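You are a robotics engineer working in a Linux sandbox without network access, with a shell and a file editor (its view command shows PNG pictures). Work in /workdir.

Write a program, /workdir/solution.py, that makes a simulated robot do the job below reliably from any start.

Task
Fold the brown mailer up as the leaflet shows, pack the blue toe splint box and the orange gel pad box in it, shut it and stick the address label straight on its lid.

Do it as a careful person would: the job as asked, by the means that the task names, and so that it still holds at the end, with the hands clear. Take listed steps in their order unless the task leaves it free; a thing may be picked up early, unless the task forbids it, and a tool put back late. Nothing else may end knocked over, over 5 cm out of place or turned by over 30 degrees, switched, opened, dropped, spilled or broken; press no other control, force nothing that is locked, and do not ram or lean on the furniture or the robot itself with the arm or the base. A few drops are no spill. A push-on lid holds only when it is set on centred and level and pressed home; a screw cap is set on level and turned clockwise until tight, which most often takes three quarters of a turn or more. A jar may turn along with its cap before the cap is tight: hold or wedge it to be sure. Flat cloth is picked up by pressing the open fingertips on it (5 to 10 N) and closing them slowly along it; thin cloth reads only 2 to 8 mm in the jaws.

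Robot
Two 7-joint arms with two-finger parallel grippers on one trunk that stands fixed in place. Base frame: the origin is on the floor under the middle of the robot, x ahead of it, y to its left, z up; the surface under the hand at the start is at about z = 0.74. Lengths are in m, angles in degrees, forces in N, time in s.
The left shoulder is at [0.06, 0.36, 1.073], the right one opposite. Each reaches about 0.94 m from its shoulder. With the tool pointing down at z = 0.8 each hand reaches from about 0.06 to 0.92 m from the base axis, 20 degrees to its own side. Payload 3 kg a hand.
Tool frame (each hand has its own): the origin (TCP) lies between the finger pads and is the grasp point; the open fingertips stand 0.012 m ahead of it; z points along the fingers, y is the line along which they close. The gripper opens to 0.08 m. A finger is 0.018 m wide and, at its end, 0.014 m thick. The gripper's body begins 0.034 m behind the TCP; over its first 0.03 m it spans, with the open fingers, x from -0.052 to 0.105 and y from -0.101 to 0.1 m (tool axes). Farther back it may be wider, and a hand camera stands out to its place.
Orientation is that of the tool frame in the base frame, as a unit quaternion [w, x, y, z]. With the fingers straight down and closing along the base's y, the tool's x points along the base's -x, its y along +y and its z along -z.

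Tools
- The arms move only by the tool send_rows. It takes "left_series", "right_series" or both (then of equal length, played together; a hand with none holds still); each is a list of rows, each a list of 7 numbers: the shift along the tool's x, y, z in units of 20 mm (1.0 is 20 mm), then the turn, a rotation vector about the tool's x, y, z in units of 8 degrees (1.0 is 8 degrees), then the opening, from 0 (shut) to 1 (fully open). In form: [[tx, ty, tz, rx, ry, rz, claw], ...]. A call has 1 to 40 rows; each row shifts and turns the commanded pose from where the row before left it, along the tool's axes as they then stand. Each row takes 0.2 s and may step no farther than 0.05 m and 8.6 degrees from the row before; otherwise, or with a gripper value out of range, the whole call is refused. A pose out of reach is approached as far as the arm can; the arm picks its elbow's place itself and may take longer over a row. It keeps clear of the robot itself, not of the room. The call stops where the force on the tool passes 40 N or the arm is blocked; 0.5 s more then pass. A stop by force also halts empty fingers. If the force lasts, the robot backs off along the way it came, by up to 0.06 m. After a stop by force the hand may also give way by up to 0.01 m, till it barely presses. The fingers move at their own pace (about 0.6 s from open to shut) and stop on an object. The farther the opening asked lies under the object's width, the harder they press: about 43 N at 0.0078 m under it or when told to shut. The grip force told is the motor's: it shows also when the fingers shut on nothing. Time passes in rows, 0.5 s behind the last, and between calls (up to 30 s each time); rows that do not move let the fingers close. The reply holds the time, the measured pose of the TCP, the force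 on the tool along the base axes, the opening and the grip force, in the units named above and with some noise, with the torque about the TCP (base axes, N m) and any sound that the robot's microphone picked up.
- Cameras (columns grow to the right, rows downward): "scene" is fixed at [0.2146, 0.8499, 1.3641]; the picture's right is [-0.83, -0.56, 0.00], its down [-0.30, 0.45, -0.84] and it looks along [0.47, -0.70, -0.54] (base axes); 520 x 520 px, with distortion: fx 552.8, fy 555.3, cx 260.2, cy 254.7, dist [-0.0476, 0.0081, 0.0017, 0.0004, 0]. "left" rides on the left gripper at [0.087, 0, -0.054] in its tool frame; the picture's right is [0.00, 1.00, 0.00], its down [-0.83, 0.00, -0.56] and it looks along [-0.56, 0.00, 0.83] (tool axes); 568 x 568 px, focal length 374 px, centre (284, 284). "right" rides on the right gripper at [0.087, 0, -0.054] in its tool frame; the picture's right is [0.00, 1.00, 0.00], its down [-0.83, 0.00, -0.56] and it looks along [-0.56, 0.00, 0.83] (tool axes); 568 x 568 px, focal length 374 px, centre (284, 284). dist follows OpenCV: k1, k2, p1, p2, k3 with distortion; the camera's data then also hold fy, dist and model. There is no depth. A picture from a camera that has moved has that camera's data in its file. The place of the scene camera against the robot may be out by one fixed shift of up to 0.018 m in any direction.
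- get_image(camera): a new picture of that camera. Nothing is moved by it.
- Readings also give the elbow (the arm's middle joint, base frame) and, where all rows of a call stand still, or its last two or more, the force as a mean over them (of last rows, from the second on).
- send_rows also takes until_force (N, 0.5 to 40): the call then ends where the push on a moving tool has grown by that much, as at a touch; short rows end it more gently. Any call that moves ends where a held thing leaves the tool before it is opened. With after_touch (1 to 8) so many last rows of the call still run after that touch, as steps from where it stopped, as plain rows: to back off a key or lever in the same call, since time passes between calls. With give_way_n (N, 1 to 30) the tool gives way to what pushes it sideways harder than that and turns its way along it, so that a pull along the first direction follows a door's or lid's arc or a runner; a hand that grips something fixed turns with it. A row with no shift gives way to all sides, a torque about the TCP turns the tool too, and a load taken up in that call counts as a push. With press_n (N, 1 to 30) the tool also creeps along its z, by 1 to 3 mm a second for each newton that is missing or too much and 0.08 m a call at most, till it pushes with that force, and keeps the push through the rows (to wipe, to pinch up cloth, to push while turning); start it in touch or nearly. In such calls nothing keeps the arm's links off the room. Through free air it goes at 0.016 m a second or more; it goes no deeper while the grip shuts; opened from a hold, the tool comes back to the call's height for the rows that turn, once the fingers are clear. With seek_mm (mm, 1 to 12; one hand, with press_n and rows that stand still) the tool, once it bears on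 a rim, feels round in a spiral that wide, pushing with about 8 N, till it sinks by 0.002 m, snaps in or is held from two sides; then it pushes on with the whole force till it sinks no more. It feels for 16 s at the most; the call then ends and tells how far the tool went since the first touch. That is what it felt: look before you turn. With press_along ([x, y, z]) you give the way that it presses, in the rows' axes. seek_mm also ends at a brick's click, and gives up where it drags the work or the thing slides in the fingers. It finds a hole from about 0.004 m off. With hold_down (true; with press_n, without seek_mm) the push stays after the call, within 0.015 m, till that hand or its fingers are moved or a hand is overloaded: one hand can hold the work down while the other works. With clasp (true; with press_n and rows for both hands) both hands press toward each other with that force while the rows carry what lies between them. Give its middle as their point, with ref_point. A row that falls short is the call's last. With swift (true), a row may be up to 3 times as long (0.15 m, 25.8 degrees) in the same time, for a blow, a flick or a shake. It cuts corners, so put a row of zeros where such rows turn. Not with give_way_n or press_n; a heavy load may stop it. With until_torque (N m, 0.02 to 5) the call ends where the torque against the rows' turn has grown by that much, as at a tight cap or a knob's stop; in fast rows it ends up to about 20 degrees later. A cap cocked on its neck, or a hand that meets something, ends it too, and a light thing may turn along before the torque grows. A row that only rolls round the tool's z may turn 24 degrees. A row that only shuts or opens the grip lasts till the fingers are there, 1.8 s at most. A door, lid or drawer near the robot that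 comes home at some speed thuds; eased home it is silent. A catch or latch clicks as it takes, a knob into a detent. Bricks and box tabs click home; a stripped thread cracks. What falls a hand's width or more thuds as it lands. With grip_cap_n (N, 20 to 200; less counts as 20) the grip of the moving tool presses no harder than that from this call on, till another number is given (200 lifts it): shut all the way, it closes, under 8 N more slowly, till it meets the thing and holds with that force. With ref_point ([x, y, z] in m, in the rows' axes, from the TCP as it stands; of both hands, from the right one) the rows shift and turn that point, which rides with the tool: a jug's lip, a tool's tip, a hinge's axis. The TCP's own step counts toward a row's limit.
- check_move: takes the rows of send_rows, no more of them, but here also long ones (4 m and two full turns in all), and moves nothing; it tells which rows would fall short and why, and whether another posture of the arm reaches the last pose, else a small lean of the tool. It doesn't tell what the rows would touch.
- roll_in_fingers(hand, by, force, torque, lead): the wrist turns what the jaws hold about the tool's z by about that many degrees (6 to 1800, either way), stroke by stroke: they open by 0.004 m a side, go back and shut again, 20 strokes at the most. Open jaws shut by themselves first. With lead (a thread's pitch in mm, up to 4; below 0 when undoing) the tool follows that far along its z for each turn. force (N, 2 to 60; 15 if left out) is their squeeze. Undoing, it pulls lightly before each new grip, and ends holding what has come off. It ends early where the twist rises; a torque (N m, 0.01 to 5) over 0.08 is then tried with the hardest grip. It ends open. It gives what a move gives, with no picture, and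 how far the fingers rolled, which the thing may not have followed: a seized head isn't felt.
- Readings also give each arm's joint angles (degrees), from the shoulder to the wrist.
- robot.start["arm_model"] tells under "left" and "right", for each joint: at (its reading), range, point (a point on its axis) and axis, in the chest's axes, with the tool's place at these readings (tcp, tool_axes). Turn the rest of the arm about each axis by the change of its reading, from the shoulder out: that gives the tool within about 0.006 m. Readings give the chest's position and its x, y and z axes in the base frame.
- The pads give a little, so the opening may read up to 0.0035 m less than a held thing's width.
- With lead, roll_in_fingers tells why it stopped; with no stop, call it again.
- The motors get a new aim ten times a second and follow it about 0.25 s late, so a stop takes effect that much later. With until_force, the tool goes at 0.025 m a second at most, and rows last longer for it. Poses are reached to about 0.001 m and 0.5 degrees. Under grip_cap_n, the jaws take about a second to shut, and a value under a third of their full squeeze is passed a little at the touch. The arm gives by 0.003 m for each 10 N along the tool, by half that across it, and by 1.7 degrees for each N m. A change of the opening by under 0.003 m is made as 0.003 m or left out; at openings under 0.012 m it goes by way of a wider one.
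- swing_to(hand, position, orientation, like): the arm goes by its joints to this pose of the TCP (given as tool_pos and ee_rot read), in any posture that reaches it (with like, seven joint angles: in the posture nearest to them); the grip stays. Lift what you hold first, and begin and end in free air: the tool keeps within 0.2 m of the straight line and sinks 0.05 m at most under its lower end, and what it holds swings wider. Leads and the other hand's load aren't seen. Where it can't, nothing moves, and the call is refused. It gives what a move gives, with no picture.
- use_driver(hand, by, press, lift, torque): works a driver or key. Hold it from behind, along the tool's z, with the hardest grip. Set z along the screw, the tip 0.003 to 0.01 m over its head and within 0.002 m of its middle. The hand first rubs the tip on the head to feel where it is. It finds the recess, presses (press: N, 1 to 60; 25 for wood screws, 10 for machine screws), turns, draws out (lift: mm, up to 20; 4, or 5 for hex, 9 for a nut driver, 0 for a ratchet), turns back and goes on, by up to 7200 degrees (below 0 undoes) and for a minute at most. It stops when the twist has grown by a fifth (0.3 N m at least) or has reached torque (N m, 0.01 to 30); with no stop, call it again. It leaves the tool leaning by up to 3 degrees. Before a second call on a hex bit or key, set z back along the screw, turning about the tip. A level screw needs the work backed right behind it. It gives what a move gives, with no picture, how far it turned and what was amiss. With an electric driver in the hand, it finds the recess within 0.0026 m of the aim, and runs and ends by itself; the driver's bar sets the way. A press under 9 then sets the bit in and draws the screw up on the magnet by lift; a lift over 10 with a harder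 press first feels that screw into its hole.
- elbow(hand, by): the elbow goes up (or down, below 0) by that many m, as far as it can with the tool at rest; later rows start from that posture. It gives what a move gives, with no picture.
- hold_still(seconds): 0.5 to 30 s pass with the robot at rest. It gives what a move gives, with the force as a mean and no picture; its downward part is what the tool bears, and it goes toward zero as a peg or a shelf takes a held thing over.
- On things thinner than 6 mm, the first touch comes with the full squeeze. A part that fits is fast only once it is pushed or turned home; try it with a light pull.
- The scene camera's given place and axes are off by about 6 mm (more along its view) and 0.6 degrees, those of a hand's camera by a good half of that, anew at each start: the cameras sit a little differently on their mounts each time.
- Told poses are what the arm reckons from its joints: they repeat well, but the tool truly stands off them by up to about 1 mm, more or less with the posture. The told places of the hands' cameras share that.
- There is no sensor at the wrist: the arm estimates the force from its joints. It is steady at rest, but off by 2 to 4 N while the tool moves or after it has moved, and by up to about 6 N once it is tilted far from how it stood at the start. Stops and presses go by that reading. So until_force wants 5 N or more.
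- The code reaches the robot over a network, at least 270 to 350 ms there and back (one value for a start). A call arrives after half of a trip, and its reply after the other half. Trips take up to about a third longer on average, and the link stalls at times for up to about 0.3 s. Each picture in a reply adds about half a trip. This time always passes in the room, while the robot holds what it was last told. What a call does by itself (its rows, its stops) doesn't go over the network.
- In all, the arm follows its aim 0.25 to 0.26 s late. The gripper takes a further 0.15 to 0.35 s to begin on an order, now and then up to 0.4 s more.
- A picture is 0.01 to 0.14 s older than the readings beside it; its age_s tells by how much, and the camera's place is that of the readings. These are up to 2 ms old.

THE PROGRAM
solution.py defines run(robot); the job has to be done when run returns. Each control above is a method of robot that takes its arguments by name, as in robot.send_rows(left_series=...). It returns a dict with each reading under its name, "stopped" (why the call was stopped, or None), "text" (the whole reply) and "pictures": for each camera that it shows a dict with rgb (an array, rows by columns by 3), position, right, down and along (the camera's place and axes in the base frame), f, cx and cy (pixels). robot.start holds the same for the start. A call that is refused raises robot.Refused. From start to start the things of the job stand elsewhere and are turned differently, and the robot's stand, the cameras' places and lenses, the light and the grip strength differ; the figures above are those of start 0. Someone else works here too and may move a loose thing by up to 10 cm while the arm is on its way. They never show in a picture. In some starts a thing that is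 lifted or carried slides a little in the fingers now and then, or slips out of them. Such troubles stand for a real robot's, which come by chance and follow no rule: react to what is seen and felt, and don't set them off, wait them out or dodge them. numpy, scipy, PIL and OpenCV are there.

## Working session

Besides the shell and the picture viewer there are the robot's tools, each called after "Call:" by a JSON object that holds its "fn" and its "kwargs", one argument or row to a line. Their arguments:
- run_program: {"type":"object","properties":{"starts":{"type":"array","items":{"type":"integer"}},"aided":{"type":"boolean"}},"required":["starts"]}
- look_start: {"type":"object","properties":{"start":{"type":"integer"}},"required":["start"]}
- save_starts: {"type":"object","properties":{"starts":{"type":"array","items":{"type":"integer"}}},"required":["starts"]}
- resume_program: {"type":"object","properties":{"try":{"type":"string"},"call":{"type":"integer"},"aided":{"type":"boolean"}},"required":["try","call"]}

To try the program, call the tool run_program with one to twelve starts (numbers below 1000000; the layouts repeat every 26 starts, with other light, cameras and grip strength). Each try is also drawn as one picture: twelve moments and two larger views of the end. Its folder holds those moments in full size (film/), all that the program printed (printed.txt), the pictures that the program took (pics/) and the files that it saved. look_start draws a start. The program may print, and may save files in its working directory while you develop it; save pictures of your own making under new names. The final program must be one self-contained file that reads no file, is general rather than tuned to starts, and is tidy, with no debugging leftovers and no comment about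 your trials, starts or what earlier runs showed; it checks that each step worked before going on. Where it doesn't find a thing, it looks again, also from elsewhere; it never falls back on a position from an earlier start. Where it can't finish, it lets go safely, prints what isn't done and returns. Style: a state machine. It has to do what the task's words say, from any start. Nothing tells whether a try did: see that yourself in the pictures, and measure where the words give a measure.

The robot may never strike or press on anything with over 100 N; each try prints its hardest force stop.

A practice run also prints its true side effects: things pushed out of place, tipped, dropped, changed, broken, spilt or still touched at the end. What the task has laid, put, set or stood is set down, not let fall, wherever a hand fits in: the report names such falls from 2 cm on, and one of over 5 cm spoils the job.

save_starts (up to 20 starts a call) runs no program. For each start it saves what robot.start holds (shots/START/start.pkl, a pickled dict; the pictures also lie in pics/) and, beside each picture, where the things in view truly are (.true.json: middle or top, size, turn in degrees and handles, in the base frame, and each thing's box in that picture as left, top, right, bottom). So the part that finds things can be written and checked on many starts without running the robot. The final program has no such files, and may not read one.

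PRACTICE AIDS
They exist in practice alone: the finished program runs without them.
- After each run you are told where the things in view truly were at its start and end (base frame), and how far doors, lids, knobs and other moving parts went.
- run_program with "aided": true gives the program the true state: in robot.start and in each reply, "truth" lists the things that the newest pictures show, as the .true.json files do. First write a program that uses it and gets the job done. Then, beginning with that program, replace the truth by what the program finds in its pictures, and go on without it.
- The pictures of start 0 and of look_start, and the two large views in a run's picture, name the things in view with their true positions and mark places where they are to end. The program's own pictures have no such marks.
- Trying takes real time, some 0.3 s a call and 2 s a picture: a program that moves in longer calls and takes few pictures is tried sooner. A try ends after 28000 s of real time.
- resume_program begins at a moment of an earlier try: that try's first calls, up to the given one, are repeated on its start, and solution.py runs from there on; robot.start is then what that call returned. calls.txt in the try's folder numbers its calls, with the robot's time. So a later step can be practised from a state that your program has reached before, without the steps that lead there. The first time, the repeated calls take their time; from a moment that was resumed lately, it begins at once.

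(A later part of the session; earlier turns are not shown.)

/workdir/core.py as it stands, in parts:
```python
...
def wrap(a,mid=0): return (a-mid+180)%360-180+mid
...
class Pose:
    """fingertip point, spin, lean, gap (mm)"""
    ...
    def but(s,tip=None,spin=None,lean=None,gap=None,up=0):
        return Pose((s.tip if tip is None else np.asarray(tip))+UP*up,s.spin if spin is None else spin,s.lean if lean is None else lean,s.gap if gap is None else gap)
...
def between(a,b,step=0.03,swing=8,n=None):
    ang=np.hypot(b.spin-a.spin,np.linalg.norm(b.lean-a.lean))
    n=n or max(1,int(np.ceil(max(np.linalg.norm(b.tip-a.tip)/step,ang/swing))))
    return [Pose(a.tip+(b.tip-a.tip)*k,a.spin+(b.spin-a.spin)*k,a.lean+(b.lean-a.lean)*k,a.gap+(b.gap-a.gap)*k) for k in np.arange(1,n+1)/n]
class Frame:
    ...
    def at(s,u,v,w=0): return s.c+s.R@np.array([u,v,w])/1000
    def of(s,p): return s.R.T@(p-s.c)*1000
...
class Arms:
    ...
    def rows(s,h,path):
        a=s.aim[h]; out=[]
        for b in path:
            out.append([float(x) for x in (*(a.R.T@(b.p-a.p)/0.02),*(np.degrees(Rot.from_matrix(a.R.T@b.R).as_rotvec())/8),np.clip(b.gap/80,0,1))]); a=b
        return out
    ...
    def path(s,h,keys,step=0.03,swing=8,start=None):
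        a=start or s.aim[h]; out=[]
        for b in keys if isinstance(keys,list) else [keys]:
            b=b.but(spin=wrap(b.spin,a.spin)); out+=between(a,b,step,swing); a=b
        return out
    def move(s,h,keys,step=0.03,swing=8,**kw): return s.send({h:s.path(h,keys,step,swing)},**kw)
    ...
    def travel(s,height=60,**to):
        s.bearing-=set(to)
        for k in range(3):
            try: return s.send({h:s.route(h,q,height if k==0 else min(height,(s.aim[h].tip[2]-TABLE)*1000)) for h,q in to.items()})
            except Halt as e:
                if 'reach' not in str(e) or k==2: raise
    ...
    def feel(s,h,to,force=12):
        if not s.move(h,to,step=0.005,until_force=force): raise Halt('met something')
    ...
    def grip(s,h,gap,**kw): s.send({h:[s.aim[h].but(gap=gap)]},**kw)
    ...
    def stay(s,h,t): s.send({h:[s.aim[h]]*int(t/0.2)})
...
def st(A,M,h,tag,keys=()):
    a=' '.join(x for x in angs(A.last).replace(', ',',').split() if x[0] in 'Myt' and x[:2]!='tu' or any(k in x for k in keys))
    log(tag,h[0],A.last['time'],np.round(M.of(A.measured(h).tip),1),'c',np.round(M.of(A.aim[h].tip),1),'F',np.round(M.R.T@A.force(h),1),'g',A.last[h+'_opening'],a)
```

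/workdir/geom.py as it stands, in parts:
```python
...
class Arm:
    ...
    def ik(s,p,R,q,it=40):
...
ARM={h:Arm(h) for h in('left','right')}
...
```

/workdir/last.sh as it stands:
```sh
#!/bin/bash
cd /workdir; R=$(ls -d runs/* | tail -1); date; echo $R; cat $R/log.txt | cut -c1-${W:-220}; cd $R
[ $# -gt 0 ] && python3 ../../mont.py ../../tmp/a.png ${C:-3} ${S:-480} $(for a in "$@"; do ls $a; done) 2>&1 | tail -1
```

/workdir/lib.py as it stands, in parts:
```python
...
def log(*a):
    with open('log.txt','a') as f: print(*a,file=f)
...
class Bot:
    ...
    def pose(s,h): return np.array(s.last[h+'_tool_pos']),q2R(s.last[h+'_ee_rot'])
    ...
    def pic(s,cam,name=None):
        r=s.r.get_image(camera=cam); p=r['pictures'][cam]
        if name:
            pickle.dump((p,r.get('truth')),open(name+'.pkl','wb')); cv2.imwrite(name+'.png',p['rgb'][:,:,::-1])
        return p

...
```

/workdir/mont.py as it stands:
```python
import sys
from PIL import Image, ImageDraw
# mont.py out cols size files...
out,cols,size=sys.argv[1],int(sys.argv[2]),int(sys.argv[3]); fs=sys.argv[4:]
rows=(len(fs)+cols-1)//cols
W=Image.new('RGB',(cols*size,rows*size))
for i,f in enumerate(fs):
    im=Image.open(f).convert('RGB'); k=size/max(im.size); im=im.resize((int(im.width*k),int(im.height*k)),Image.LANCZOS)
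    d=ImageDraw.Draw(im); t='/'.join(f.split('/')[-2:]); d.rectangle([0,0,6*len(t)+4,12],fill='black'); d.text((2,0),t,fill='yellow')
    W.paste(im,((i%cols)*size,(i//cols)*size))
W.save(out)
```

View /workdir/runs/060_start9/film.png

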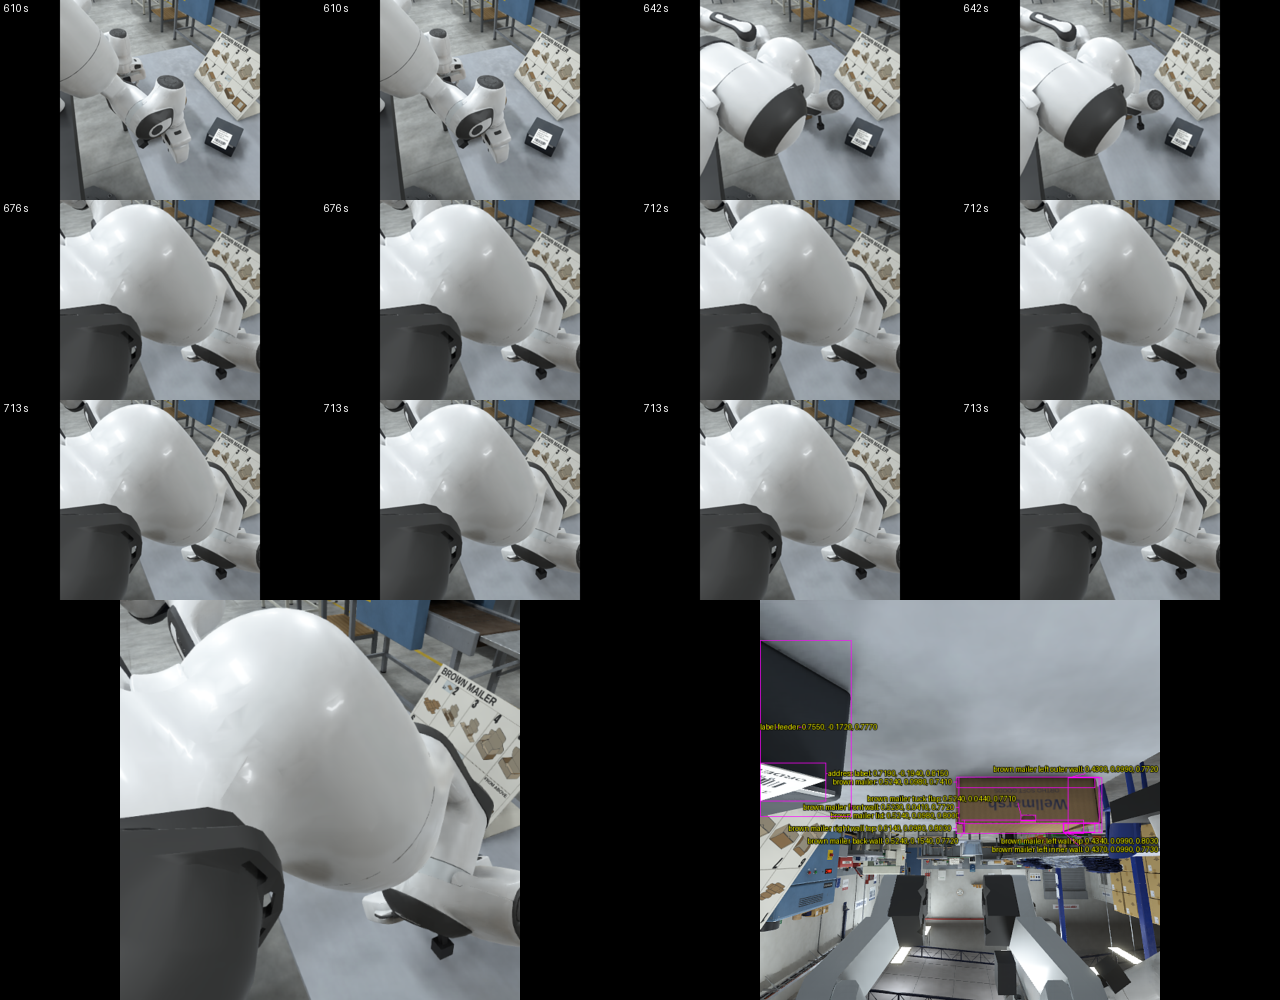

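```bash
cd /workdir && python3 -c "
import json,glob
for f in sorted(glob.glob('shots/*/pics/*.true.json')):
    for t in json.load(open(f)) if isinstance(json.load(open(f)),list) else json.load(open(f)).get('things',[]):
        if 'label' in t['name']: print(f.split('/')[1],f.split('_')[-1][:5],{k:v for k,v in t.items() if 'box' not in k})
"; tail -3 runs/060_start9/calls.txt
cat > solution.py <<'E'
import sys; sys.path.insert(0,'/workdir')
from ops import *
from lib import look_pose
def run(robot):
    A=Arms(robot)
    F=Frame((0.755,-0.172),-58)
    log(F.of(np.array([0.719,-0.194,0.815])))
    A.travel(200,right=F.pose((0,-60,170),-90,(0,0),80)); A.pic('right','f0')
    A.travel(0,right=F.pose((0,-90,110),-90,(0,-25),80)); A.pic('right','f1')
    A.travel(0,right=F.pose((0,-120,75),-90,(0,-40),80)); A.pic('right','f2')
    A.travel(130,right=F.pose((-70,-65,130),180,(0,0),80)); A.pic('right','f3')
    A.travel(0,right=F.pose((-110,-65,85),180,(-35,0),80)); A.pic('right','f4')
E
```

```text
0 left. {'name': 'address label', 'centre': [0.759, -0.125, 0.815], 'size': [0.06, 0.08, 0.0], 'yaw': -103.0, 'tilt': 0, 'foot_top_z': [0.815, 0.816]}
0 left. {'name': 'label feeder', 'centre': [0.801, -0.135, 0.777], 'size': [0.12, 0.118, 0.075], 'yaw': -103.0, 'tilt': 0, 'foot_top_z': [0.74, 0.815]}
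0 right {'name': 'address label', 'centre': [0.759, -0.125, 0.815], 'size': [0.06, 0.08, 0.0], 'yaw': -103.0, 'tilt': 0, 'foot_top_z': [0.815, 0.816]}
0 right {'name': 'label feeder', 'centre': [0.801, -0.135, 0.777], 'size': [0.12, 0.118, 0.075], 'yaw': -103.0, 'tilt': 0, 'foot_top_z': [0.74, 0.815]}
0 scene {'name': 'address label', 'centre': [0.759, -0.125, 0.815], 'size': [0.06, 0.08, 0.0], 'yaw': -103.0, 'tilt': 0, 'foot_top_z': [0.815, 0.816]}
0 scene {'name': 'label feeder', 'centre': [0.801, -0.135, 0.777], 'size': [0.12, 0.118, 0.075], 'yaw': -103.0, 'tilt': 0, 'foot_top_z': [0.74, 0.815]}
1 left. {'name': 'address label', 'centre': [0.515, -0.281, 0.815], 'size': [0.06, 0.08, 0.0], 'yaw': -116.0, 'tilt': 0, 'foot_top_z': [0.815, 0.816]}
1 right {'name': 'address label', 'centre': [0.515, -0.281, 0.815], 'size': [0.06, 0.08, 0.0], 'yaw': -116.0, 'tilt': 0, 'foot_top_z': [0.815, 0.816]}
1 scene {'name': 'address label', 'centre': [0.515, -0.281, 0.815], 'size': [0.06, 0.08, 0.0], 'yaw': -116.0, 'tilt': 0, 'foot_top_z': [0.815, 0.816]}
10 left. {'name': 'address label', 'centre': [0.662, -0.206, 0.815], 'size': [0.06, 0.08, 0.0], 'yaw': -68.0, 'tilt': 0, 'foot_top_z': [0.815, 0.816]}
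10 right {'name': 'address label', 'centre': [0.662, -0.206, 0.815], 'size': [0.06, 0.08, 0.0], 'yaw': -68.0, 'tilt': 0, 'foot_top_z': [0.815, 0.816]}
10 scene {'name': 'address label', 'centre': [0.662, -0.206, 0.815], 'size': [0.06, 0.08, 0.0], 'yaw': -68.0, 'tilt': 0, 'foot_top_z': [0.815, 0.816]}
11 left. {'name': 'address label', 'centre': [0.742, -0.239, 0.815], 'size': [0.06, 0.08, 0.0], 'yaw': -105.0, 'tilt': 0, 'foot_top_z': [0.815, 0.816]}
11 right {'name': 'address label', 'centre': [0.742, -0.239, 0.815], 'size': [0.06, 0.08, 0.0], 'yaw': -105.0, 'tilt': 0, 'foot_top_z': [0.815, 0.816]}
11 scene {'name': 'address label', 'centre': [0.742, -0.239, 0.815], 'size': [0.06, 0.08, 0.0], 'yaw': -105.0, 'tilt': 0, 'foot_top_z': [0.815, 0.816]}
12 left. {'name': 'address label', 'centre': [0.692, -0.341, 0.815], 'size': [0.06, 0.08, 0.0], 'yaw': -65.0, 'tilt': 0, 'foot_top_z': [0.815, 0.816]}
12 left. {'name': 'label feeder', 'centre': [0.731, -0.323, 0.777], 'size': [0.12, 0.118, 0.075], 'yaw': -65.0, 'tilt': 0, 'foot_top_z': [0.74, 0.815]}
12 right {'name': 'address label', 'centre': [0.692, -0.341, 0.815], 'size': [0.06, 0.08, 0.0], 'yaw': -65.0, 'tilt': 0, 'foot_top_z': [0.815, 0.816]}
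12 right {'name': 'label feeder', 'centre': [0.731, -0.323, 0.777], 'size': [0.12, 0.118, 0.075], 'yaw': -65.0, 'tilt': 0, 'foot_top_z': [0.74, 0.815]}
12 scene {'name': 'address label', 'centre': [0.692, -0.341, 0.815], 'size': [0.06, 0.08, 0.0], 'yaw': -65.0, 'tilt': 0, 'foot_top_z': [0.815, 0.816]}
12 scene {'name': 'label feeder', 'centre': [0.731, -0.323, 0.777], 'size': [0.12, 0.118, 0.075], 'yaw': -65.0, 'tilt': 0, 'foot_top_z': [0.74, 0.815]}
2 left. {'name': 'address label', 'centre': [0.557, -0.299, 0.815], 'size': [0.06, 0.08, 0.0], 'yaw': -86.0, 'tilt': 0, 'foot_top_z': [0.815, 0.816]}
2 right {'name': 'address label', 'centre': [0.557, -0.299, 0.815], 'size': [0.06, 0.08, 0.0], 'yaw': -86.0, 'tilt': 0, 'foot_top_z': [0.815, 0.816]}
2 scene {'name': 'address label', 'centre': [0.557, -0.299, 0.815], 'size': [0.06, 0.08, 0.0], 'yaw': -86.0, 'tilt': 0, 'foot_top_z': [0.815, 0.816]}
3 left. {'name': 'address label', 'centre': [0.747, -0.354, 0.815], 'size': [0.06, 0.08, 0.0], 'yaw': -60.0, 'tilt': 0, 'foot_top_z': [0.815, 0.816]}
3 right {'name': 'address label', 'centre': [0.747, -0.354, 0.815], 'size': [0.06, 0.08, 0.0], 'yaw': -60.0, 'tilt': 0, 'foot_top_z': [0.815, 0.816]}
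3 scene {'name': 'address label', 'centre': [0.747, -0.354, 0.815], 'size': [0.06, 0.08, 0.0], 'yaw': -60.0, 'tilt': 0, 'foot_top_z': [0.815, 0.816]}
4 left. {'name': 'address label', 'centre': [0.65, -0.421, 0.815], 'size': [0.06, 0.08, 0.0], 'yaw': -107.0, 'tilt': 0, 'foot_top_z': [0.815, 0.816]}
4 right {'name': 'address label', 'centre': [0.65, -0.421, 0.815], 'size': [0.06, 0.08, 0.0], 'yaw': -107.0, 'tilt': 0, 'foot_top_z': [0.815, 0.816]}
4 scene {'name': 'address label', 'centre': [0.65, -0.421, 0.815], 'size': [0.06, 0.08, 0.0], 'yaw': -107.0, 'tilt': 0, 'foot_top_z': [0.815, 0.816]}
5 left. {'name': 'address label', 'centre': [0.567, -0.317, 0.815], 'size': [0.06, 0.08, 0.0], 'yaw': -54.0, 'tilt': 0, 'foot_top_z': [0.815, 0.816]}
5 left. {'name': 'label feeder', 'centre': [0.602, -0.292, 0.777], 'size': [0.12, 0.118, 0.075], 'yaw': -54.0, 'tilt': 0, 'foot_top_z': [0.74, 0.815]}
5 right {'name': 'address label', 'centre': [0.567, -0.317, 0.815], 'size': [0.06, 0.08, 0.0], 'yaw': -54.0, 'tilt': 0, 'foot_top_z': [0.815, 0.816]}
5 right {'name': 'label feeder', 'centre': [0.602, -0.292, 0.777], 'size': [0.12, 0.118, 0.075], 'yaw': -54.0, 'tilt': 0, 'foot_top_z': [0.74, 0.815]}
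5 scene {'name': 'address label', 'centre': [0.567, -0.317, 0.815], 'size': [0.06, 0.08, 0.0], 'yaw': -54.0, 'tilt': 0, 'foot_top_z': [0.815, 0.816]}
5 scene {'name': 'label feeder', 'centre': [0.602, -0.292, 0.777], 'size': [0.12, 0.118, 0.075], 'yaw': -54.0, 'tilt': 0, 'foot_top_z': [0.74, 0.815]}
6 left. {'name': 'address label', 'centre': [0.73, -0.329, 0.815], 'size': [0.06, 0.08, 0.0], 'yaw': -58.0, 'tilt': 0, 'foot_top_z': [0.815, 0.816]}
6 left. {'name': 'label feeder', 'centre': [0.766, -0.306, 0.777], 'size': [0.12, 0.118, 0.075], 'yaw': -58.0, 'tilt': 0, 'foot_top_z': [0.74, 0.815]}
6 right {'name': 'address label', 'centre': [0.73, -0.329, 0.815], 'size': [0.06, 0.08, 0.0], 'yaw': -58.0, 'tilt': 0, 'foot_top_z': [0.815, 0.816]}
6 right {'name': 'label feeder', 'centre': [0.766, -0.306, 0.777], 'size': [0.12, 0.118, 0.075], 'yaw': -58.0, 'tilt': 0, 'foot_top_z': [0.74, 0.815]}
6 scene {'name': 'address label', 'centre': [0.73, -0.329, 0.815], 'size': [0.06, 0.08, 0.0], 'yaw': -58.0, 'tilt': 0, 'foot_top_z': [0.815, 0.816]}
6 scene {'name': 'label feeder', 'centre': [0.766, -0.306, 0.777], 'size': [0.12, 0.118, 0.075], 'yaw': -58.0, 'tilt': 0, 'foot_top_z': [0.74, 0.815]}
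7 left. {'name': 'address label', 'centre': [0.516, -0.268, 0.815], 'size': [0.06, 0.08, 0.0], 'yaw': -118.0, 'tilt': 0, 'foot_top_z': [0.815, 0.816]}
7 left. {'name': 'label feeder', 'centre': [0.555, -0.288, 0.777], 'size': [0.12, 0.118, 0.075], 'yaw': -118.0, 'tilt': 0, 'foot_top_z': [0.74, 0.815]}
7 right {'name': 'address label', 'centre': [0.516, -0.268, 0.815], 'size': [0.06, 0.08, 0.0], 'yaw': -118.0, 'tilt': 0, 'foot_top_z': [0.815, 0.816]}
7 right {'name': 'label feeder', 'centre': [0.555, -0.288, 0.777], 'size': [0.12, 0.118, 0.075], 'yaw': -118.0, 'tilt': 0, 'foot_top_z': [0.74, 0.815]}
7 scene {'name': 'address label', 'centre': [0.516, -0.268, 0.815], 'size': [0.06, 0.08, 0.0], 'yaw': -118.0, 'tilt': 0, 'foot_top_z': [0.815, 0.816]}
7 scene {'name': 'label feeder', 'centre': [0.555, -0.288, 0.777], 'size': [0.12, 0.118, 0.075], 'yaw': -118.0, 'tilt': 0, 'foot_top_z': [0.74, 0.815]}
8 left. {'name': 'address label', 'centre': [0.601, -0.273, 0.815], 'size': [0.06, 0.08, 0.0], 'yaw': -103.0, 'tilt': 0, 'foot_top_z': [0.815, 0.816]}
8 left. {'name': 'label feeder', 'centre': [0.643, -0.282, 0.777], 'size': [0.12, 0.118, 0.075], 'yaw': -103.0, 'tilt': 0, 'foot_top_z': [0.74, 0.815]}
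8 right {'name': 'address label', 'centre': [0.601, -0.273, 0.815], 'size': [0.06, 0.08, 0.0], 'yaw': -103.0, 'tilt': 0, 'foot_top_z': [0.815, 0.816]}
8 right {'name': 'label feeder', 'centre': [0.643, -0.282, 0.777], 'size': [0.12, 0.118, 0.075], 'yaw': -103.0, 'tilt': 0, 'foot_top_z': [0.74, 0.815]}
8 scene {'name': 'address label', 'centre': [0.601, -0.273, 0.815], 'size': [0.06, 0.08, 0.0], 'yaw': -103.0, 'tilt': 0, 'foot_top_z': [0.815, 0.816]}
8 scene {'name': 'label feeder', 'centre': [0.643, -0.282, 0.777], 'size': [0.12, 0.118, 0.075], 'yaw': -103.0, 'tilt': 0, 'foot_top_z': [0.74, 0.815]}
9 left. {'name': 'address label', 'centre': [0.719, -0.194, 0.815], 'size': [0.06, 0.08, 0.0], 'yaw': -58.0, 'tilt': 0, 'foot_top_z': [0.815, 0.816]}
9 left. {'name': 'label feeder', 'centre': [0.755, -0.172, 0.777], 'size': [0.12, 0.118, 0.075], 'yaw': -58.0, 'tilt': 0, 'foot_top_z': [0.74, 0.815]}
9 right {'name': 'address label', 'centre': [0.719, -0.194, 0.815], 'size': [0.06, 0.08, 0.0], 'yaw': -58.0, 'tilt': 0, 'foot_top_z': [0.815, 0.816]}
9 right {'name': 'label feeder', 'centre': [0.755, -0.172, 0.777], 'size': [0.12, 0.118, 0.075], 'yaw': -58.0, 'tilt': 0, 'foot_top_z': [0.74, 0.815]}
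9 scene {'name': 'address label', 'centre': [0.719, -0.194, 0.815], 'size': [0.06, 0.08, 0.0], 'yaw': -58.0, 'tilt': 0, 'foot_top_z': [0.815, 0.816]}
9 scene {'name': 'label feeder', 'centre': [0.755, -0.172, 0.777], 'size': [0.12, 0.118, 0.075], 'yaw': -58.0, 'tilt': 0, 'foot_top_z': [0.74, 0.815]}
268 712.2 s hold_still
269 712.5 s get_image
270 713.2 s get_image
```

Call:
{"fn": "run_program", "kwargs": {
  "starts": [9],
  "aided": true
}}

```text
start 9: the program ran to its end; ended at 15 s after 10 calls; force stops 0; side effects: none; picture: runs/061_start9/film.png
truly, at the start (base frame, m): brown mailer middle [0.536, 0.162, 0.741], turned -81.0 degrees; blue toe splint box middle [0.604, 0.457, 0.749], turned 46.0 degrees; brown mailer inside top [0.54, 0.163, 0.743], turned -81.0 degrees; orange gel pad box middle [0.804, 0.395, 0.748], turned 15.0 degrees; address label middle [0.719, -0.194, 0.815], turned -58.0 degrees; brown mailer left inner wall middle [0.507, 0.351, 0.741], turned to 0.0 degrees (shut 90.0, open 0.0); brown mailer left wall top middle [0.512, 0.318, 0.741], turned to 0.0 degrees (shut 90.0, open 0.0); brown mailer left outer wall middle [0.517, 0.285, 0.741], turned to -0.0 degrees (shut 90.0, open 0.0); brown mailer left back ear middle [0.603, 0.289, 0.741], turned to 0.0 degrees (shut 90.0, open 0.0); brown mailer left front ear middle [0.434, 0.263, 0.741], turned to -0.0 degrees (shut 90.0, open 0.0); brown mailer right inner wall middle [0.565, -0.027, 0.741], turned to 0.0 degrees (shut 90.0, open 0.0); brown mailer right wall top middle [0.56, 0.006, 0.741], turned to 0.0 degrees (shut 90.0, open 0.0); brown mailer right outer wall middle [0.555, 0.04, 0.741], turned to -0.0 degrees (shut 90.0, open 0.0);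 brown mailer right back ear middle [0.638, 0.062, 0.741], turned to 0.0 degrees (shut 90.0, open 0.0); brown mailer left lid wing middle [0.691, 0.292, 0.741], turned to 0.0 degrees (shut 90.0, open 0.0); label feeder middle [0.755, -0.172, 0.777], turned -58.0 degrees
truly, at the end (base frame, m): brown mailer middle [0.536, 0.162, 0.741], turned -81.0 degrees; blue toe splint box middle [0.604, 0.457, 0.749], turned 46.0 degrees; brown mailer inside top [0.54, 0.163, 0.743], turned -81.0 degrees; orange gel pad box middle [0.804, 0.395, 0.748], turned 15.0 degrees; address label middle [0.719, -0.194, 0.815], turned -58.0 degrees; brown mailer right inner wall middle [0.565, -0.027, 0.741], turned to 0.0 degrees (shut 90.0, open 0.0); label feeder middle [0.755, -0.172, 0.777], turned -58.0 degrees; brown mailer right wall top middle [0.56, 0.006, 0.741], turned to 0.0 degrees (shut 90.0, open 0.0); brown mailer right outer wall middle [0.555, 0.04, 0.741], turned to -0.0 degrees (shut 90.0, open 0.0); brown mailer right lid wing middle [0.723, 0.086, 0.741], turned to 0.0 degrees (shut 90.0, open 0.0); brown mailer right front ear middle [0.469, 0.036, 0.741], turned to -0.0 degrees (shut 90.0, open 0.0); brown mailer left inner wall middle [0.507, 0.351, 0.741], turned to 0.0 degrees (shut 90.0, open 0.0); brown mailer left wall top middle [0.512, 0.318, 0.741], turned to 0.0 degrees (shut 90.0, open 0.0); brown mailer left outer wall middle [0.517, 0.285, 0.741], turned to -0.0 degrees (shut 90.0, open 0.0); brown mailer left back ear middle [0.603, 0.289, 0.741], turned to 0.0 degrees (shut 90.0, open 0.0); brown mailer back wall middle [0.622, 0.176, 0.741], turned to -0.0 degrees (shut 90.0, open 0.0)
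truly, parts that move: brown mailer left inner wall turns from 90 (shut) to 0 (open) degrees: 0 at the start, 0 to 0 on the way, 0 at the end; brown mailer left wall top turns from 90 (shut) to 0 (open) degrees: 0 at the start, 0 to 0 on the way, 0 at the end; brown mailer left outer wall turns from 90 (shut) to 0 (open) degrees: -0 at the start, -0 to -0 on the way, -0 at the end; brown mailer left back ear turns from 90 (shut) to 0 (open) degrees: 0 at the start, 0 to 0 on the way, 0 at the end; brown mailer left front ear turns from 90 (shut) to 0 (open) degrees: -0 at the start, -0 to -0 on the way, -0 at the end; brown mailer right inner wall turns from 90 (shut) to 0 (open) degrees: 0 at the start, 0 to 0 on the way, 0 at the end; brown mailer right wall top turns from 90 (shut) to 0 (open) degrees: 0 at the start, 0 to 0 on the way, 0 at the end; brown mailer right outer wall turns from 90 (shut) to 0 (open) degrees: -0 at the start, -0 to -0 on the way, -0 at the end
```

```bash
cd /workdir && C=3 S=568 ./last.sh f?.png
```

```text
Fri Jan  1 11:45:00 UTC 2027
runs/061_start9
[ -0.42  -42.188  75.   ]
```

View /workdir/tmp/a.png

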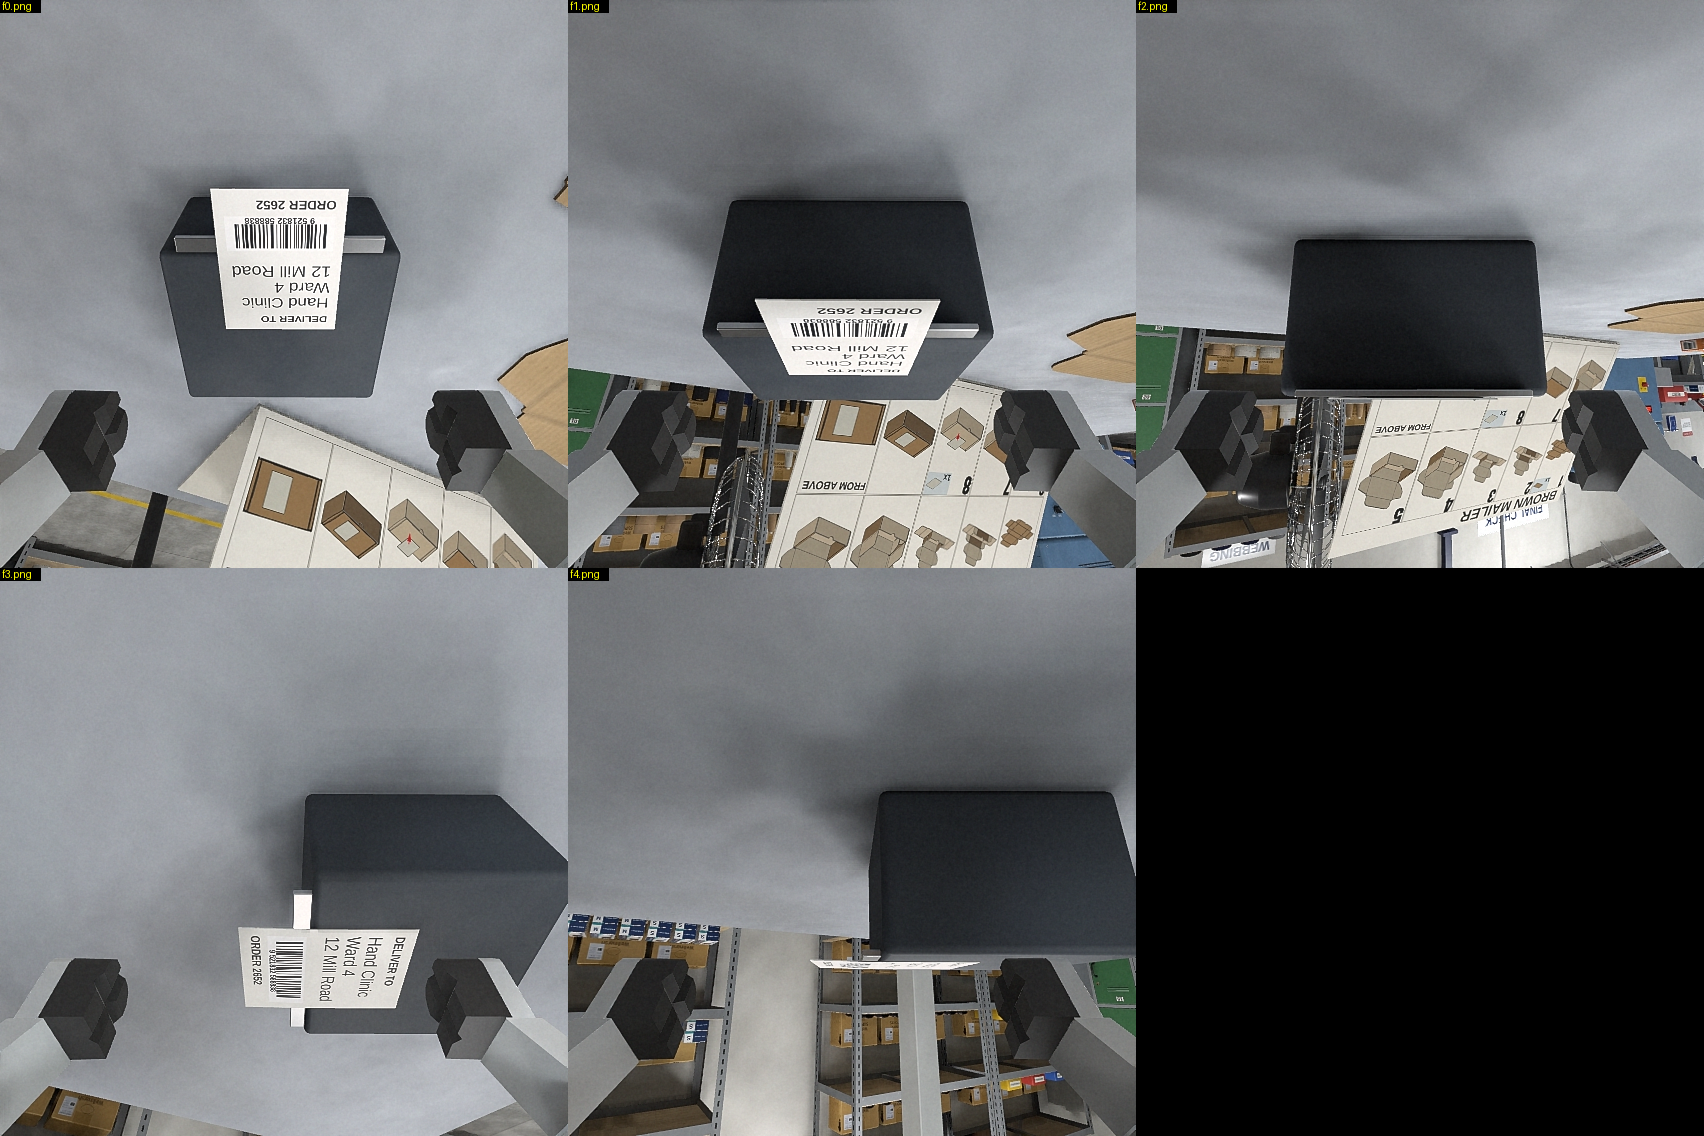

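```bash
cd /workdir && cat > d7.py <<'E'
from ops import *
from geom import *
print(np.degrees(ARM['right'].lim).round().tolist())
L=[(.759,-.125,-103),(.515,-.281,-116),(.662,-.206,-68),(.742,-.239,-105),(.692,-.341,-65),(.557,-.299,-86),(.747,-.354,-60),(.65,-.421,-107),(.567,-.317,-54),(.516,-.268,-118),(.601,-.273,-103),(.50,-.3,-90)]
a=ARM['right']
for x,y,yaw in L:
    F=Frame((x,y),yaw); o=[]
    for cam in (0,180):
        for lean in (40,50,60):
            q=a.q0.copy(); P0=Pose(F.at(0,-60,200),0); to=F.pose((0,-60,85),cam,(0,-lean)); to=to.but(spin=wrap(to.spin,60))
            for p in between(Pose((.6,-.2,1.0),0),to.but(lean=(0,0),up=0.08))+between(to.but(lean=(0,0),up=0.08),to): q,e=a.ik(p.p,p.R,q)
            o.append('%s'%('X%.0f'%e if e>1 else ','.join('%.0f'%v for v in np.degrees(q))))
    print((x,y,yaw),' | '.join(o))
E
python3 d7.py
```

```text
[[-164.0, 164.0], [-99.0, 99.0], [-164.0, 164.0], [6.0, 174.0], [-164.0, 164.0], [-33.0, 179.0], [-209.0, 119.0]]
(0.759, -0.125, -103) 52,42,-35,110,-60,4,12 | 68,54,-54,106,-82,-2,48 | 71,55,-53,105,-107,9,76 | 78,62,-51,109,68,7,92 | 78,66,-48,107,78,-5,85 | 70,64,-37,106,72,-24,87
(0.515, -0.281, -116) 6,7,12,154,-112,30,60 | 8,8,16,156,-116,43,69 | 10,12,20,157,-118,57,76 | -68,-57,120,149,118,7,65 | -62,-69,123,147,128,6,67 | -58,-80,127,145,135,1,71
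(0.662, -0.206, -68) -7,31,18,144,-3,-32,-103 | X95 | X187 | -17,33,30,144,7,-32,64 | X94 | X184
(0.742, -0.239, -105) 60,48,-54,122,-53,-14,8 | 72,61,-60,129,-18,-23,-11 | 76,69,-57,130,11,-29,-27 | 51,43,-27,121,58,-14,80 | 46,45,-20,122,49,-30,89 | X30
(0.692, -0.341, -65) -57,45,56,139,24,-21,-160 | -59,51,50,141,-9,-31,-140 | X27 | -58,47,58,138,30,-22,13 | -25,26,23,127,133,21,-72 | -27,27,21,131,137,35,-80
(0.557, -0.299, -86) X96 | X216 | X59 | X100 | X223 | X339
(0.747, -0.354, -60) -52,46,50,127,22,-10,-163 | -63,60,59,129,12,-18,-168 | -70,73,62,130,-4,-23,-167 | -47,44,51,119,67,-6,-23 | -47,43,47,113,114,6,-72 | -48,42,43,116,122,21,-81
(0.65, -0.421, -107) X3 | X99 | X173 | X20 | X119 | X218
(0.567, -0.317, -54) X14 | 87,80,-74,158,148,93,-202 | 82,78,-70,159,159,99,-208 | -2,12,2,146,117,25,-59 | -3,12,-3,149,123,38,-69 | -5,14,-6,152,126,52,-75
(0.516, -0.268, -118) 10,8,11,153,-106,32,59 | 12,9,15,154,-111,44,68 | 15,13,18,155,-113,58,75 | -65,-59,120,150,105,9,82 | -62,-68,124,147,115,3,82 | -61,-75,129,144,122,-4,83
(0.601, -0.273, -103) 24,16,-13,139,-131,17,64 | 21,15,-6,143,-138,31,73 | 22,16,-3,147,-141,46,79 | X16 | X86 | X146
(0.5, -0.3, -90) X135 | X211 | X233 | X143 | X236 | X317
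```

```bash
cd /workdir && cat > solution.py <<'E'
import sys; sys.path.insert(0,'/workdir')
from ops import *
def run(robot):
    A=Arms(robot); h='right'
    A.travel(250,left=Pose((0.5,0.42,1.0),0,gap=76),right=Pose((0.55,-0.25,0.99),0,gap=30))
    L=[(.759,-.125,-103),(.719,-.194,-58),(.515,-.281,-116),(.662,-.206,-68),(.742,-.239,-105),(.692,-.341,-65),(.557,-.299,-86),(.747,-.354,-60),(.65,-.421,-107),(.567,-.317,-54),(.516,-.268,-118),(.601,-.273,-103),(.50,-.3,-90)]
    first=True
    for x,y,yaw in L:
        o=[]
        for side in (1,-1):
          for cam in (0,180):
            path=[]; 
            for k in range(7):
                F=Frame((x,y),yaw+side*(90-15*k)); q=F.pose((0,-30,130),cam,(0,-58),30); q=q.but(spin=wrap(q.spin,path[-1].spin if path else 60)); path.append(q)
            path=between(A.aim[h],path[0].but(lean=(0,0)),0.1,30)+between(path[0].but(lean=(0,0)),path[0],0.1,20)+path[1:]+[path[-1].but(up=-0.055)]
            try: r=robot.check_move(right_series=A.rows(h,path)); t=r['text']
            except robot.Refused as e: t='REF '+str(e)
            o.append(t[:150].replace('\n',' ')+' /%d'%len(path))
        log((x,y,yaw)); [log('    ',k) for k in o]
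E
```

```text
(no output)
```

Call:
{"fn": "run_program", "kwargs": {
  "starts": [9],
  "aided": true
}}

```text
start 9: the program ran to its end; ended at 21 s after 53 calls; force stops 0; side effects: none; picture: runs/062_start9/film.png
truly, at the start (base frame, m): brown mailer middle [0.536, 0.162, 0.741], turned -81.0 degrees; blue toe splint box middle [0.604, 0.457, 0.749], turned 46.0 degrees; brown mailer inside top [0.54, 0.163, 0.743], turned -81.0 degrees; orange gel pad box middle [0.804, 0.395, 0.748], turned 15.0 degrees; address label middle [0.719, -0.194, 0.815], turned -58.0 degrees; brown mailer left inner wall middle [0.507, 0.351, 0.741], turned to 0.0 degrees (shut 90.0, open 0.0); brown mailer left wall top middle [0.512, 0.318, 0.741], turned to 0.0 degrees (shut 90.0, open 0.0); brown mailer left outer wall middle [0.517, 0.285, 0.741], turned to -0.0 degrees (shut 90.0, open 0.0); brown mailer left back ear middle [0.603, 0.289, 0.741], turned to 0.0 degrees (shut 90.0, open 0.0); brown mailer left front ear middle [0.434, 0.263, 0.741], turned to -0.0 degrees (shut 90.0, open 0.0); brown mailer right inner wall middle [0.565, -0.027, 0.741], turned to 0.0 degrees (shut 90.0, open 0.0); brown mailer right wall top middle [0.56, 0.006, 0.741], turned to 0.0 degrees (shut 90.0, open 0.0); brown mailer right outer wall middle [0.555, 0.04, 0.741], turned to -0.0 degrees (shut 90.0, open 0.0); brown mailer right back ear middle [0.638, 0.062, 0.741], turned to 0.0 degrees (shut 90.0, open 0.0); brown mailer left lid wing middle [0.691, 0.292, 0.741], turned to 0.0 degrees (shut 90.0, open 0.0); label feeder middle [0.755, -0.172, 0.777], turned -58.0 degrees
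truly, at the end (base frame, m): brown mailer middle [0.536, 0.162, 0.741], turned -81.0 degrees; blue toe splint box middle [0.604, 0.457, 0.749], turned 46.0 degrees; brown mailer inside top [0.54, 0.163, 0.743], turned -81.0 degrees; orange gel pad box middle [0.804, 0.395, 0.748], turned 15.0 degrees; address label middle [0.719, -0.194, 0.815], turned -58.0 degrees; brown mailer left inner wall middle [0.507, 0.351, 0.741], turned to 0.0 degrees (shut 90.0, open 0.0); brown mailer left wall top middle [0.512, 0.318, 0.741], turned to 0.0 degrees (shut 90.0, open 0.0); brown mailer left outer wall middle [0.517, 0.285, 0.741], turned to -0.0 degrees (shut 90.0, open 0.0); label feeder middle [0.755, -0.172, 0.777], turned -58.0 degrees; brown mailer left back ear middle [0.603, 0.289, 0.741], turned to 0.0 degrees (shut 90.0, open 0.0); brown mailer left front ear middle [0.434, 0.263, 0.741], turned to -0.0 degrees (shut 90.0, open 0.0); brown mailer right inner wall middle [0.565, -0.027, 0.741], turned to 0.0 degrees (shut 90.0, open 0.0); brown mailer left lid wing middle [0.691, 0.292, 0.741], turned to 0.0 degrees (shut 90.0, open 0.0); brown mailer right wall top middle [0.56, 0.006, 0.741], turned to 0.0 degrees (shut 90.0, open 0.0); brown mailer back wall middle [0.622, 0.176, 0.741], turned to -0.0 degrees (shut 90.0, open 0.0); brown mailer front wall middle [0.45, 0.149, 0.741], turned to 0.0 degrees (shut 90.0, open 0.0)
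truly, parts that move: brown mailer left inner wall turns from 90 (shut) to 0 (open) degrees: 0 at the start, 0 to 0 on the way, 0 at the end; brown mailer left wall top turns from 90 (shut) to 0 (open) degrees: 0 at the start, 0 to 0 on the way, 0 at the end; brown mailer left outer wall turns from 90 (shut) to 0 (open) degrees: -0 at the start, -0 to -0 on the way, -0 at the end; brown mailer left back ear turns from 90 (shut) to 0 (open) degrees: 0 at the start, 0 to 0 on the way, 0 at the end; brown mailer left front ear turns from 90 (shut) to 0 (open) degrees: -0 at the start, -0 to -0 on the way, -0 at the end; brown mailer right inner wall turns from 90 (shut) to 0 (open) degrees: 0 at the start, 0 to 0 on the way, 0 at the end; brown mailer right wall top turns from 90 (shut) to 0 (open) degrees: 0 at the start, 0 to 0 on the way, 0 at the end; brown mailer right outer wall turns from 90 (shut) to 0 (open) degrees: -0 at the start, -0 to -0 on the way, -0 at the end
```

```bash
cd /workdir && ./last.sh
```

```text
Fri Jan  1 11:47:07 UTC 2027
runs/062_start9
(0.759, -0.125, -103)
     right hand would fall short: row 13, 14, 15, 16 (row 13: joint 6 at its end (1 is at the shoulder); short by 0.011 m and 16.0 degrees; another posture /16
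     every row is in reach /13
     right hand would fall short: row 5, 6, 7, 8 (row 5: the arm is stretched; short by 0.005 m and 14.0 degrees; another posture of the arm reaches the la /13
     right hand would fall short: row 8, 9, 10, 11 (row 8: the arm is stretched; short by 0.004 m and 15.0 degrees; another posture of the arm reaches the  /16
(0.719, -0.194, -58)
     right hand would fall short: row 18 (row 18: joint 6 at its end (1 is at the shoulder); short by 0.051 m and 2.0 degrees; another posture of the arm r /18
     every row is in reach /13
     every row is in reach /13
     every row is in reach /18
(0.515, -0.281, -116)
     right hand would fall short: row 13, 14 (row 13: joint 2, 5 at its end (1 is at the shoulder); short by 0.008 m and 11.0 degrees; another posture of t /16
     right hand would fall short: row 9, 10, 11, 12 (row 9: joint 5 at its end (1 is at the shoulder); short by 0.01 m and 15.0 degrees; another posture of /12
     every row is in reach /12
     every row is in reach /16
(0.662, -0.206, -68)
     right hand would fall short: row 16, 17 (row 16: joint 6 at its end (1 is at the shoulder); short by 0.011 m and 17.0 degrees; another posture of the  /17
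     every row is in reach /12
     every row is in reach /12
     every row is in reach /17
(0.742, -0.239, -105)
     right hand would fall short: row 13, 14, 15, 16 (row 13: joint 6 at its end (1 is at the shoulder); short by 0.008 m and 13.0 degrees; another posture /16
     every row is in reach /13
     right hand would fall short: row 6 (row 6: the arm is stretched; short by 0.003 m and 7.0 degrees; another posture of the arm reaches the last pose) /13
     right hand would fall short: row 9 (row 9: the arm is stretched; short by 0.003 m and 8.0 degrees; another posture of the arm reaches the last pose) /16
(0.692, -0.341, -65)
     right hand would fall short: row 17 (row 17: joint 6 at its end (1 is at the shoulder); short by 0.039 m and 1.0 degrees; another posture of the arm r /17
     every row is in reach /13
     every row is in reach /12
     every row is in reach /17
(0.557, -0.299, -86)
     right hand would fall short: row 17 (row 17: joint 5 at its end (1 is at the shoulder); short by 0.051 m and 0.0 degrees; no clear posture reaches the /17
     right hand would fall short: row 11, 12 (row 11: joint 5 at its end (1 is at the shoulder); short by 0.008 m and 12.0 degrees; no clear posture reache /12
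     right hand would fall short: row 12 (row 12: joint 5 at its end (1 is at the shoulder); short by 0.051 m and 0.0 degrees; no clear posture reaches the /12
     right hand would fall short: row 17 (row 17: joint 5 at its end (1 is at the shoulder); short by 0.051 m and 0.0 degrees; no clear posture reaches the /17
(0.747, -0.354, -60)
     right hand would fall short: row 10 (row 10: joint 7 at its end (1 is at the shoulder); short by 0.003 m and 12.0 degrees; another posture of the arm  /17
     right hand would fall short: row 6 (row 6: the arm is stretched; short by 0.003 m and 12.0 degrees; another posture of the arm reaches the last pose) /13
     every row is in reach /13
     every row is in reach /17
(0.65, -0.421, -107)
     right hand would fall short: row 13, 14, 15, 16 (row 13: joint 6 at its end (1 is at the shoulder); short by 0.005 m and 7.0 degrees; another posture  /16
     every row is in reach /13
     every row is in reach /13
     every row is in reach /16
(0.567, -0.317, -54)
     every row is in reach /18
     every row is in reach /12
     every row is in reach /12
     every row is in reach /18
(0.516, -0.268, -118)
     right hand would fall short: row 13, 14 (row 13: joint 2, 5 at its end (1 is at the shoulder); short by 0.01 m and 14.0 degrees; another posture of th /16
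     right hand would fall short: row 9, 10, 11, 12 (row 9: joint 5 at its end (1 is at the shoulder); short by 0.014 m and 18.0 degrees; another posture o /12
     every row is in reach /12
     every row is in reach /16
(0.601, -0.273, -103)
     every row is in reach /16
     every row is in reach /12
     every row is in reach /12
     every row is in reach /16
(0.5, -0.3, -90)
     right hand would fall short: row 15, 16 (row 15: joint 2, 5 at its end (1 is at the shoulder); short by 0.01 m and 14.0 degrees; no clear posture reac /16
     right hand would fall short: row 11, 12 (row 11: joint 5 at its end (1 is at the shoulder); short by 0.012 m and 17.0 degrees; no clear posture reache /12
     right hand would fall short: row 12 (row 12: joint 5 at its end (1 is at the shoulder); short by 0.038 m and 0.0 degrees; no clear posture reaches the /12
     right hand would fall short: row 16 (row 16: joint 5 at its end (1 is at the shoulder); short by 0.038 m and 0.0 degrees; no clear posture reaches the /16
```

```bash
cd /workdir && cat > solution.py <<'E'
import sys; sys.path.insert(0,'/workdir')
from ops import *
def run(robot):
    A=Arms(robot); h='right'; c=(.719,-.194); yaw=-58; F=Frame(c,yaw)
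    A.travel(200,left=F.pose((-130,-20,130),180,(-35,0),80),right=Pose((0.55,-0.25,0.99),0,gap=30))
    P=lambda v,w,d=0,gap=30,lean=60: Frame(c,yaw+d).pose((0,v,w),180,(0,-lean),gap)
    A.travel(150,right=P(-70,150,90)); A.move(h,[P(-70,150,d) for d in range(75,-1,-15)])
    def obs(n):
        st(A,F,h,n); A.pic('left',n+'l'); A.pic('right',n+'r'); log(tr(A.seen,'address label'))
    A.move(h,P(-60,85),step=0.012); A.feel(h,P(-27,78)); obs('a')
    A.grip(h,0); A.stay(h,0.6); obs('b')
    A.move(h,P(-29,90,gap=0),step=0.003); obs('c')
    A.move(h,P(-33,110,gap=0),step=0.003); obs('d')
    A.move(h,P(-40,150,gap=0),step=0.005); obs('e')
    A.grip(h,30); A.stay(h,1); obs('f')
E
```

```text
(no output)
```

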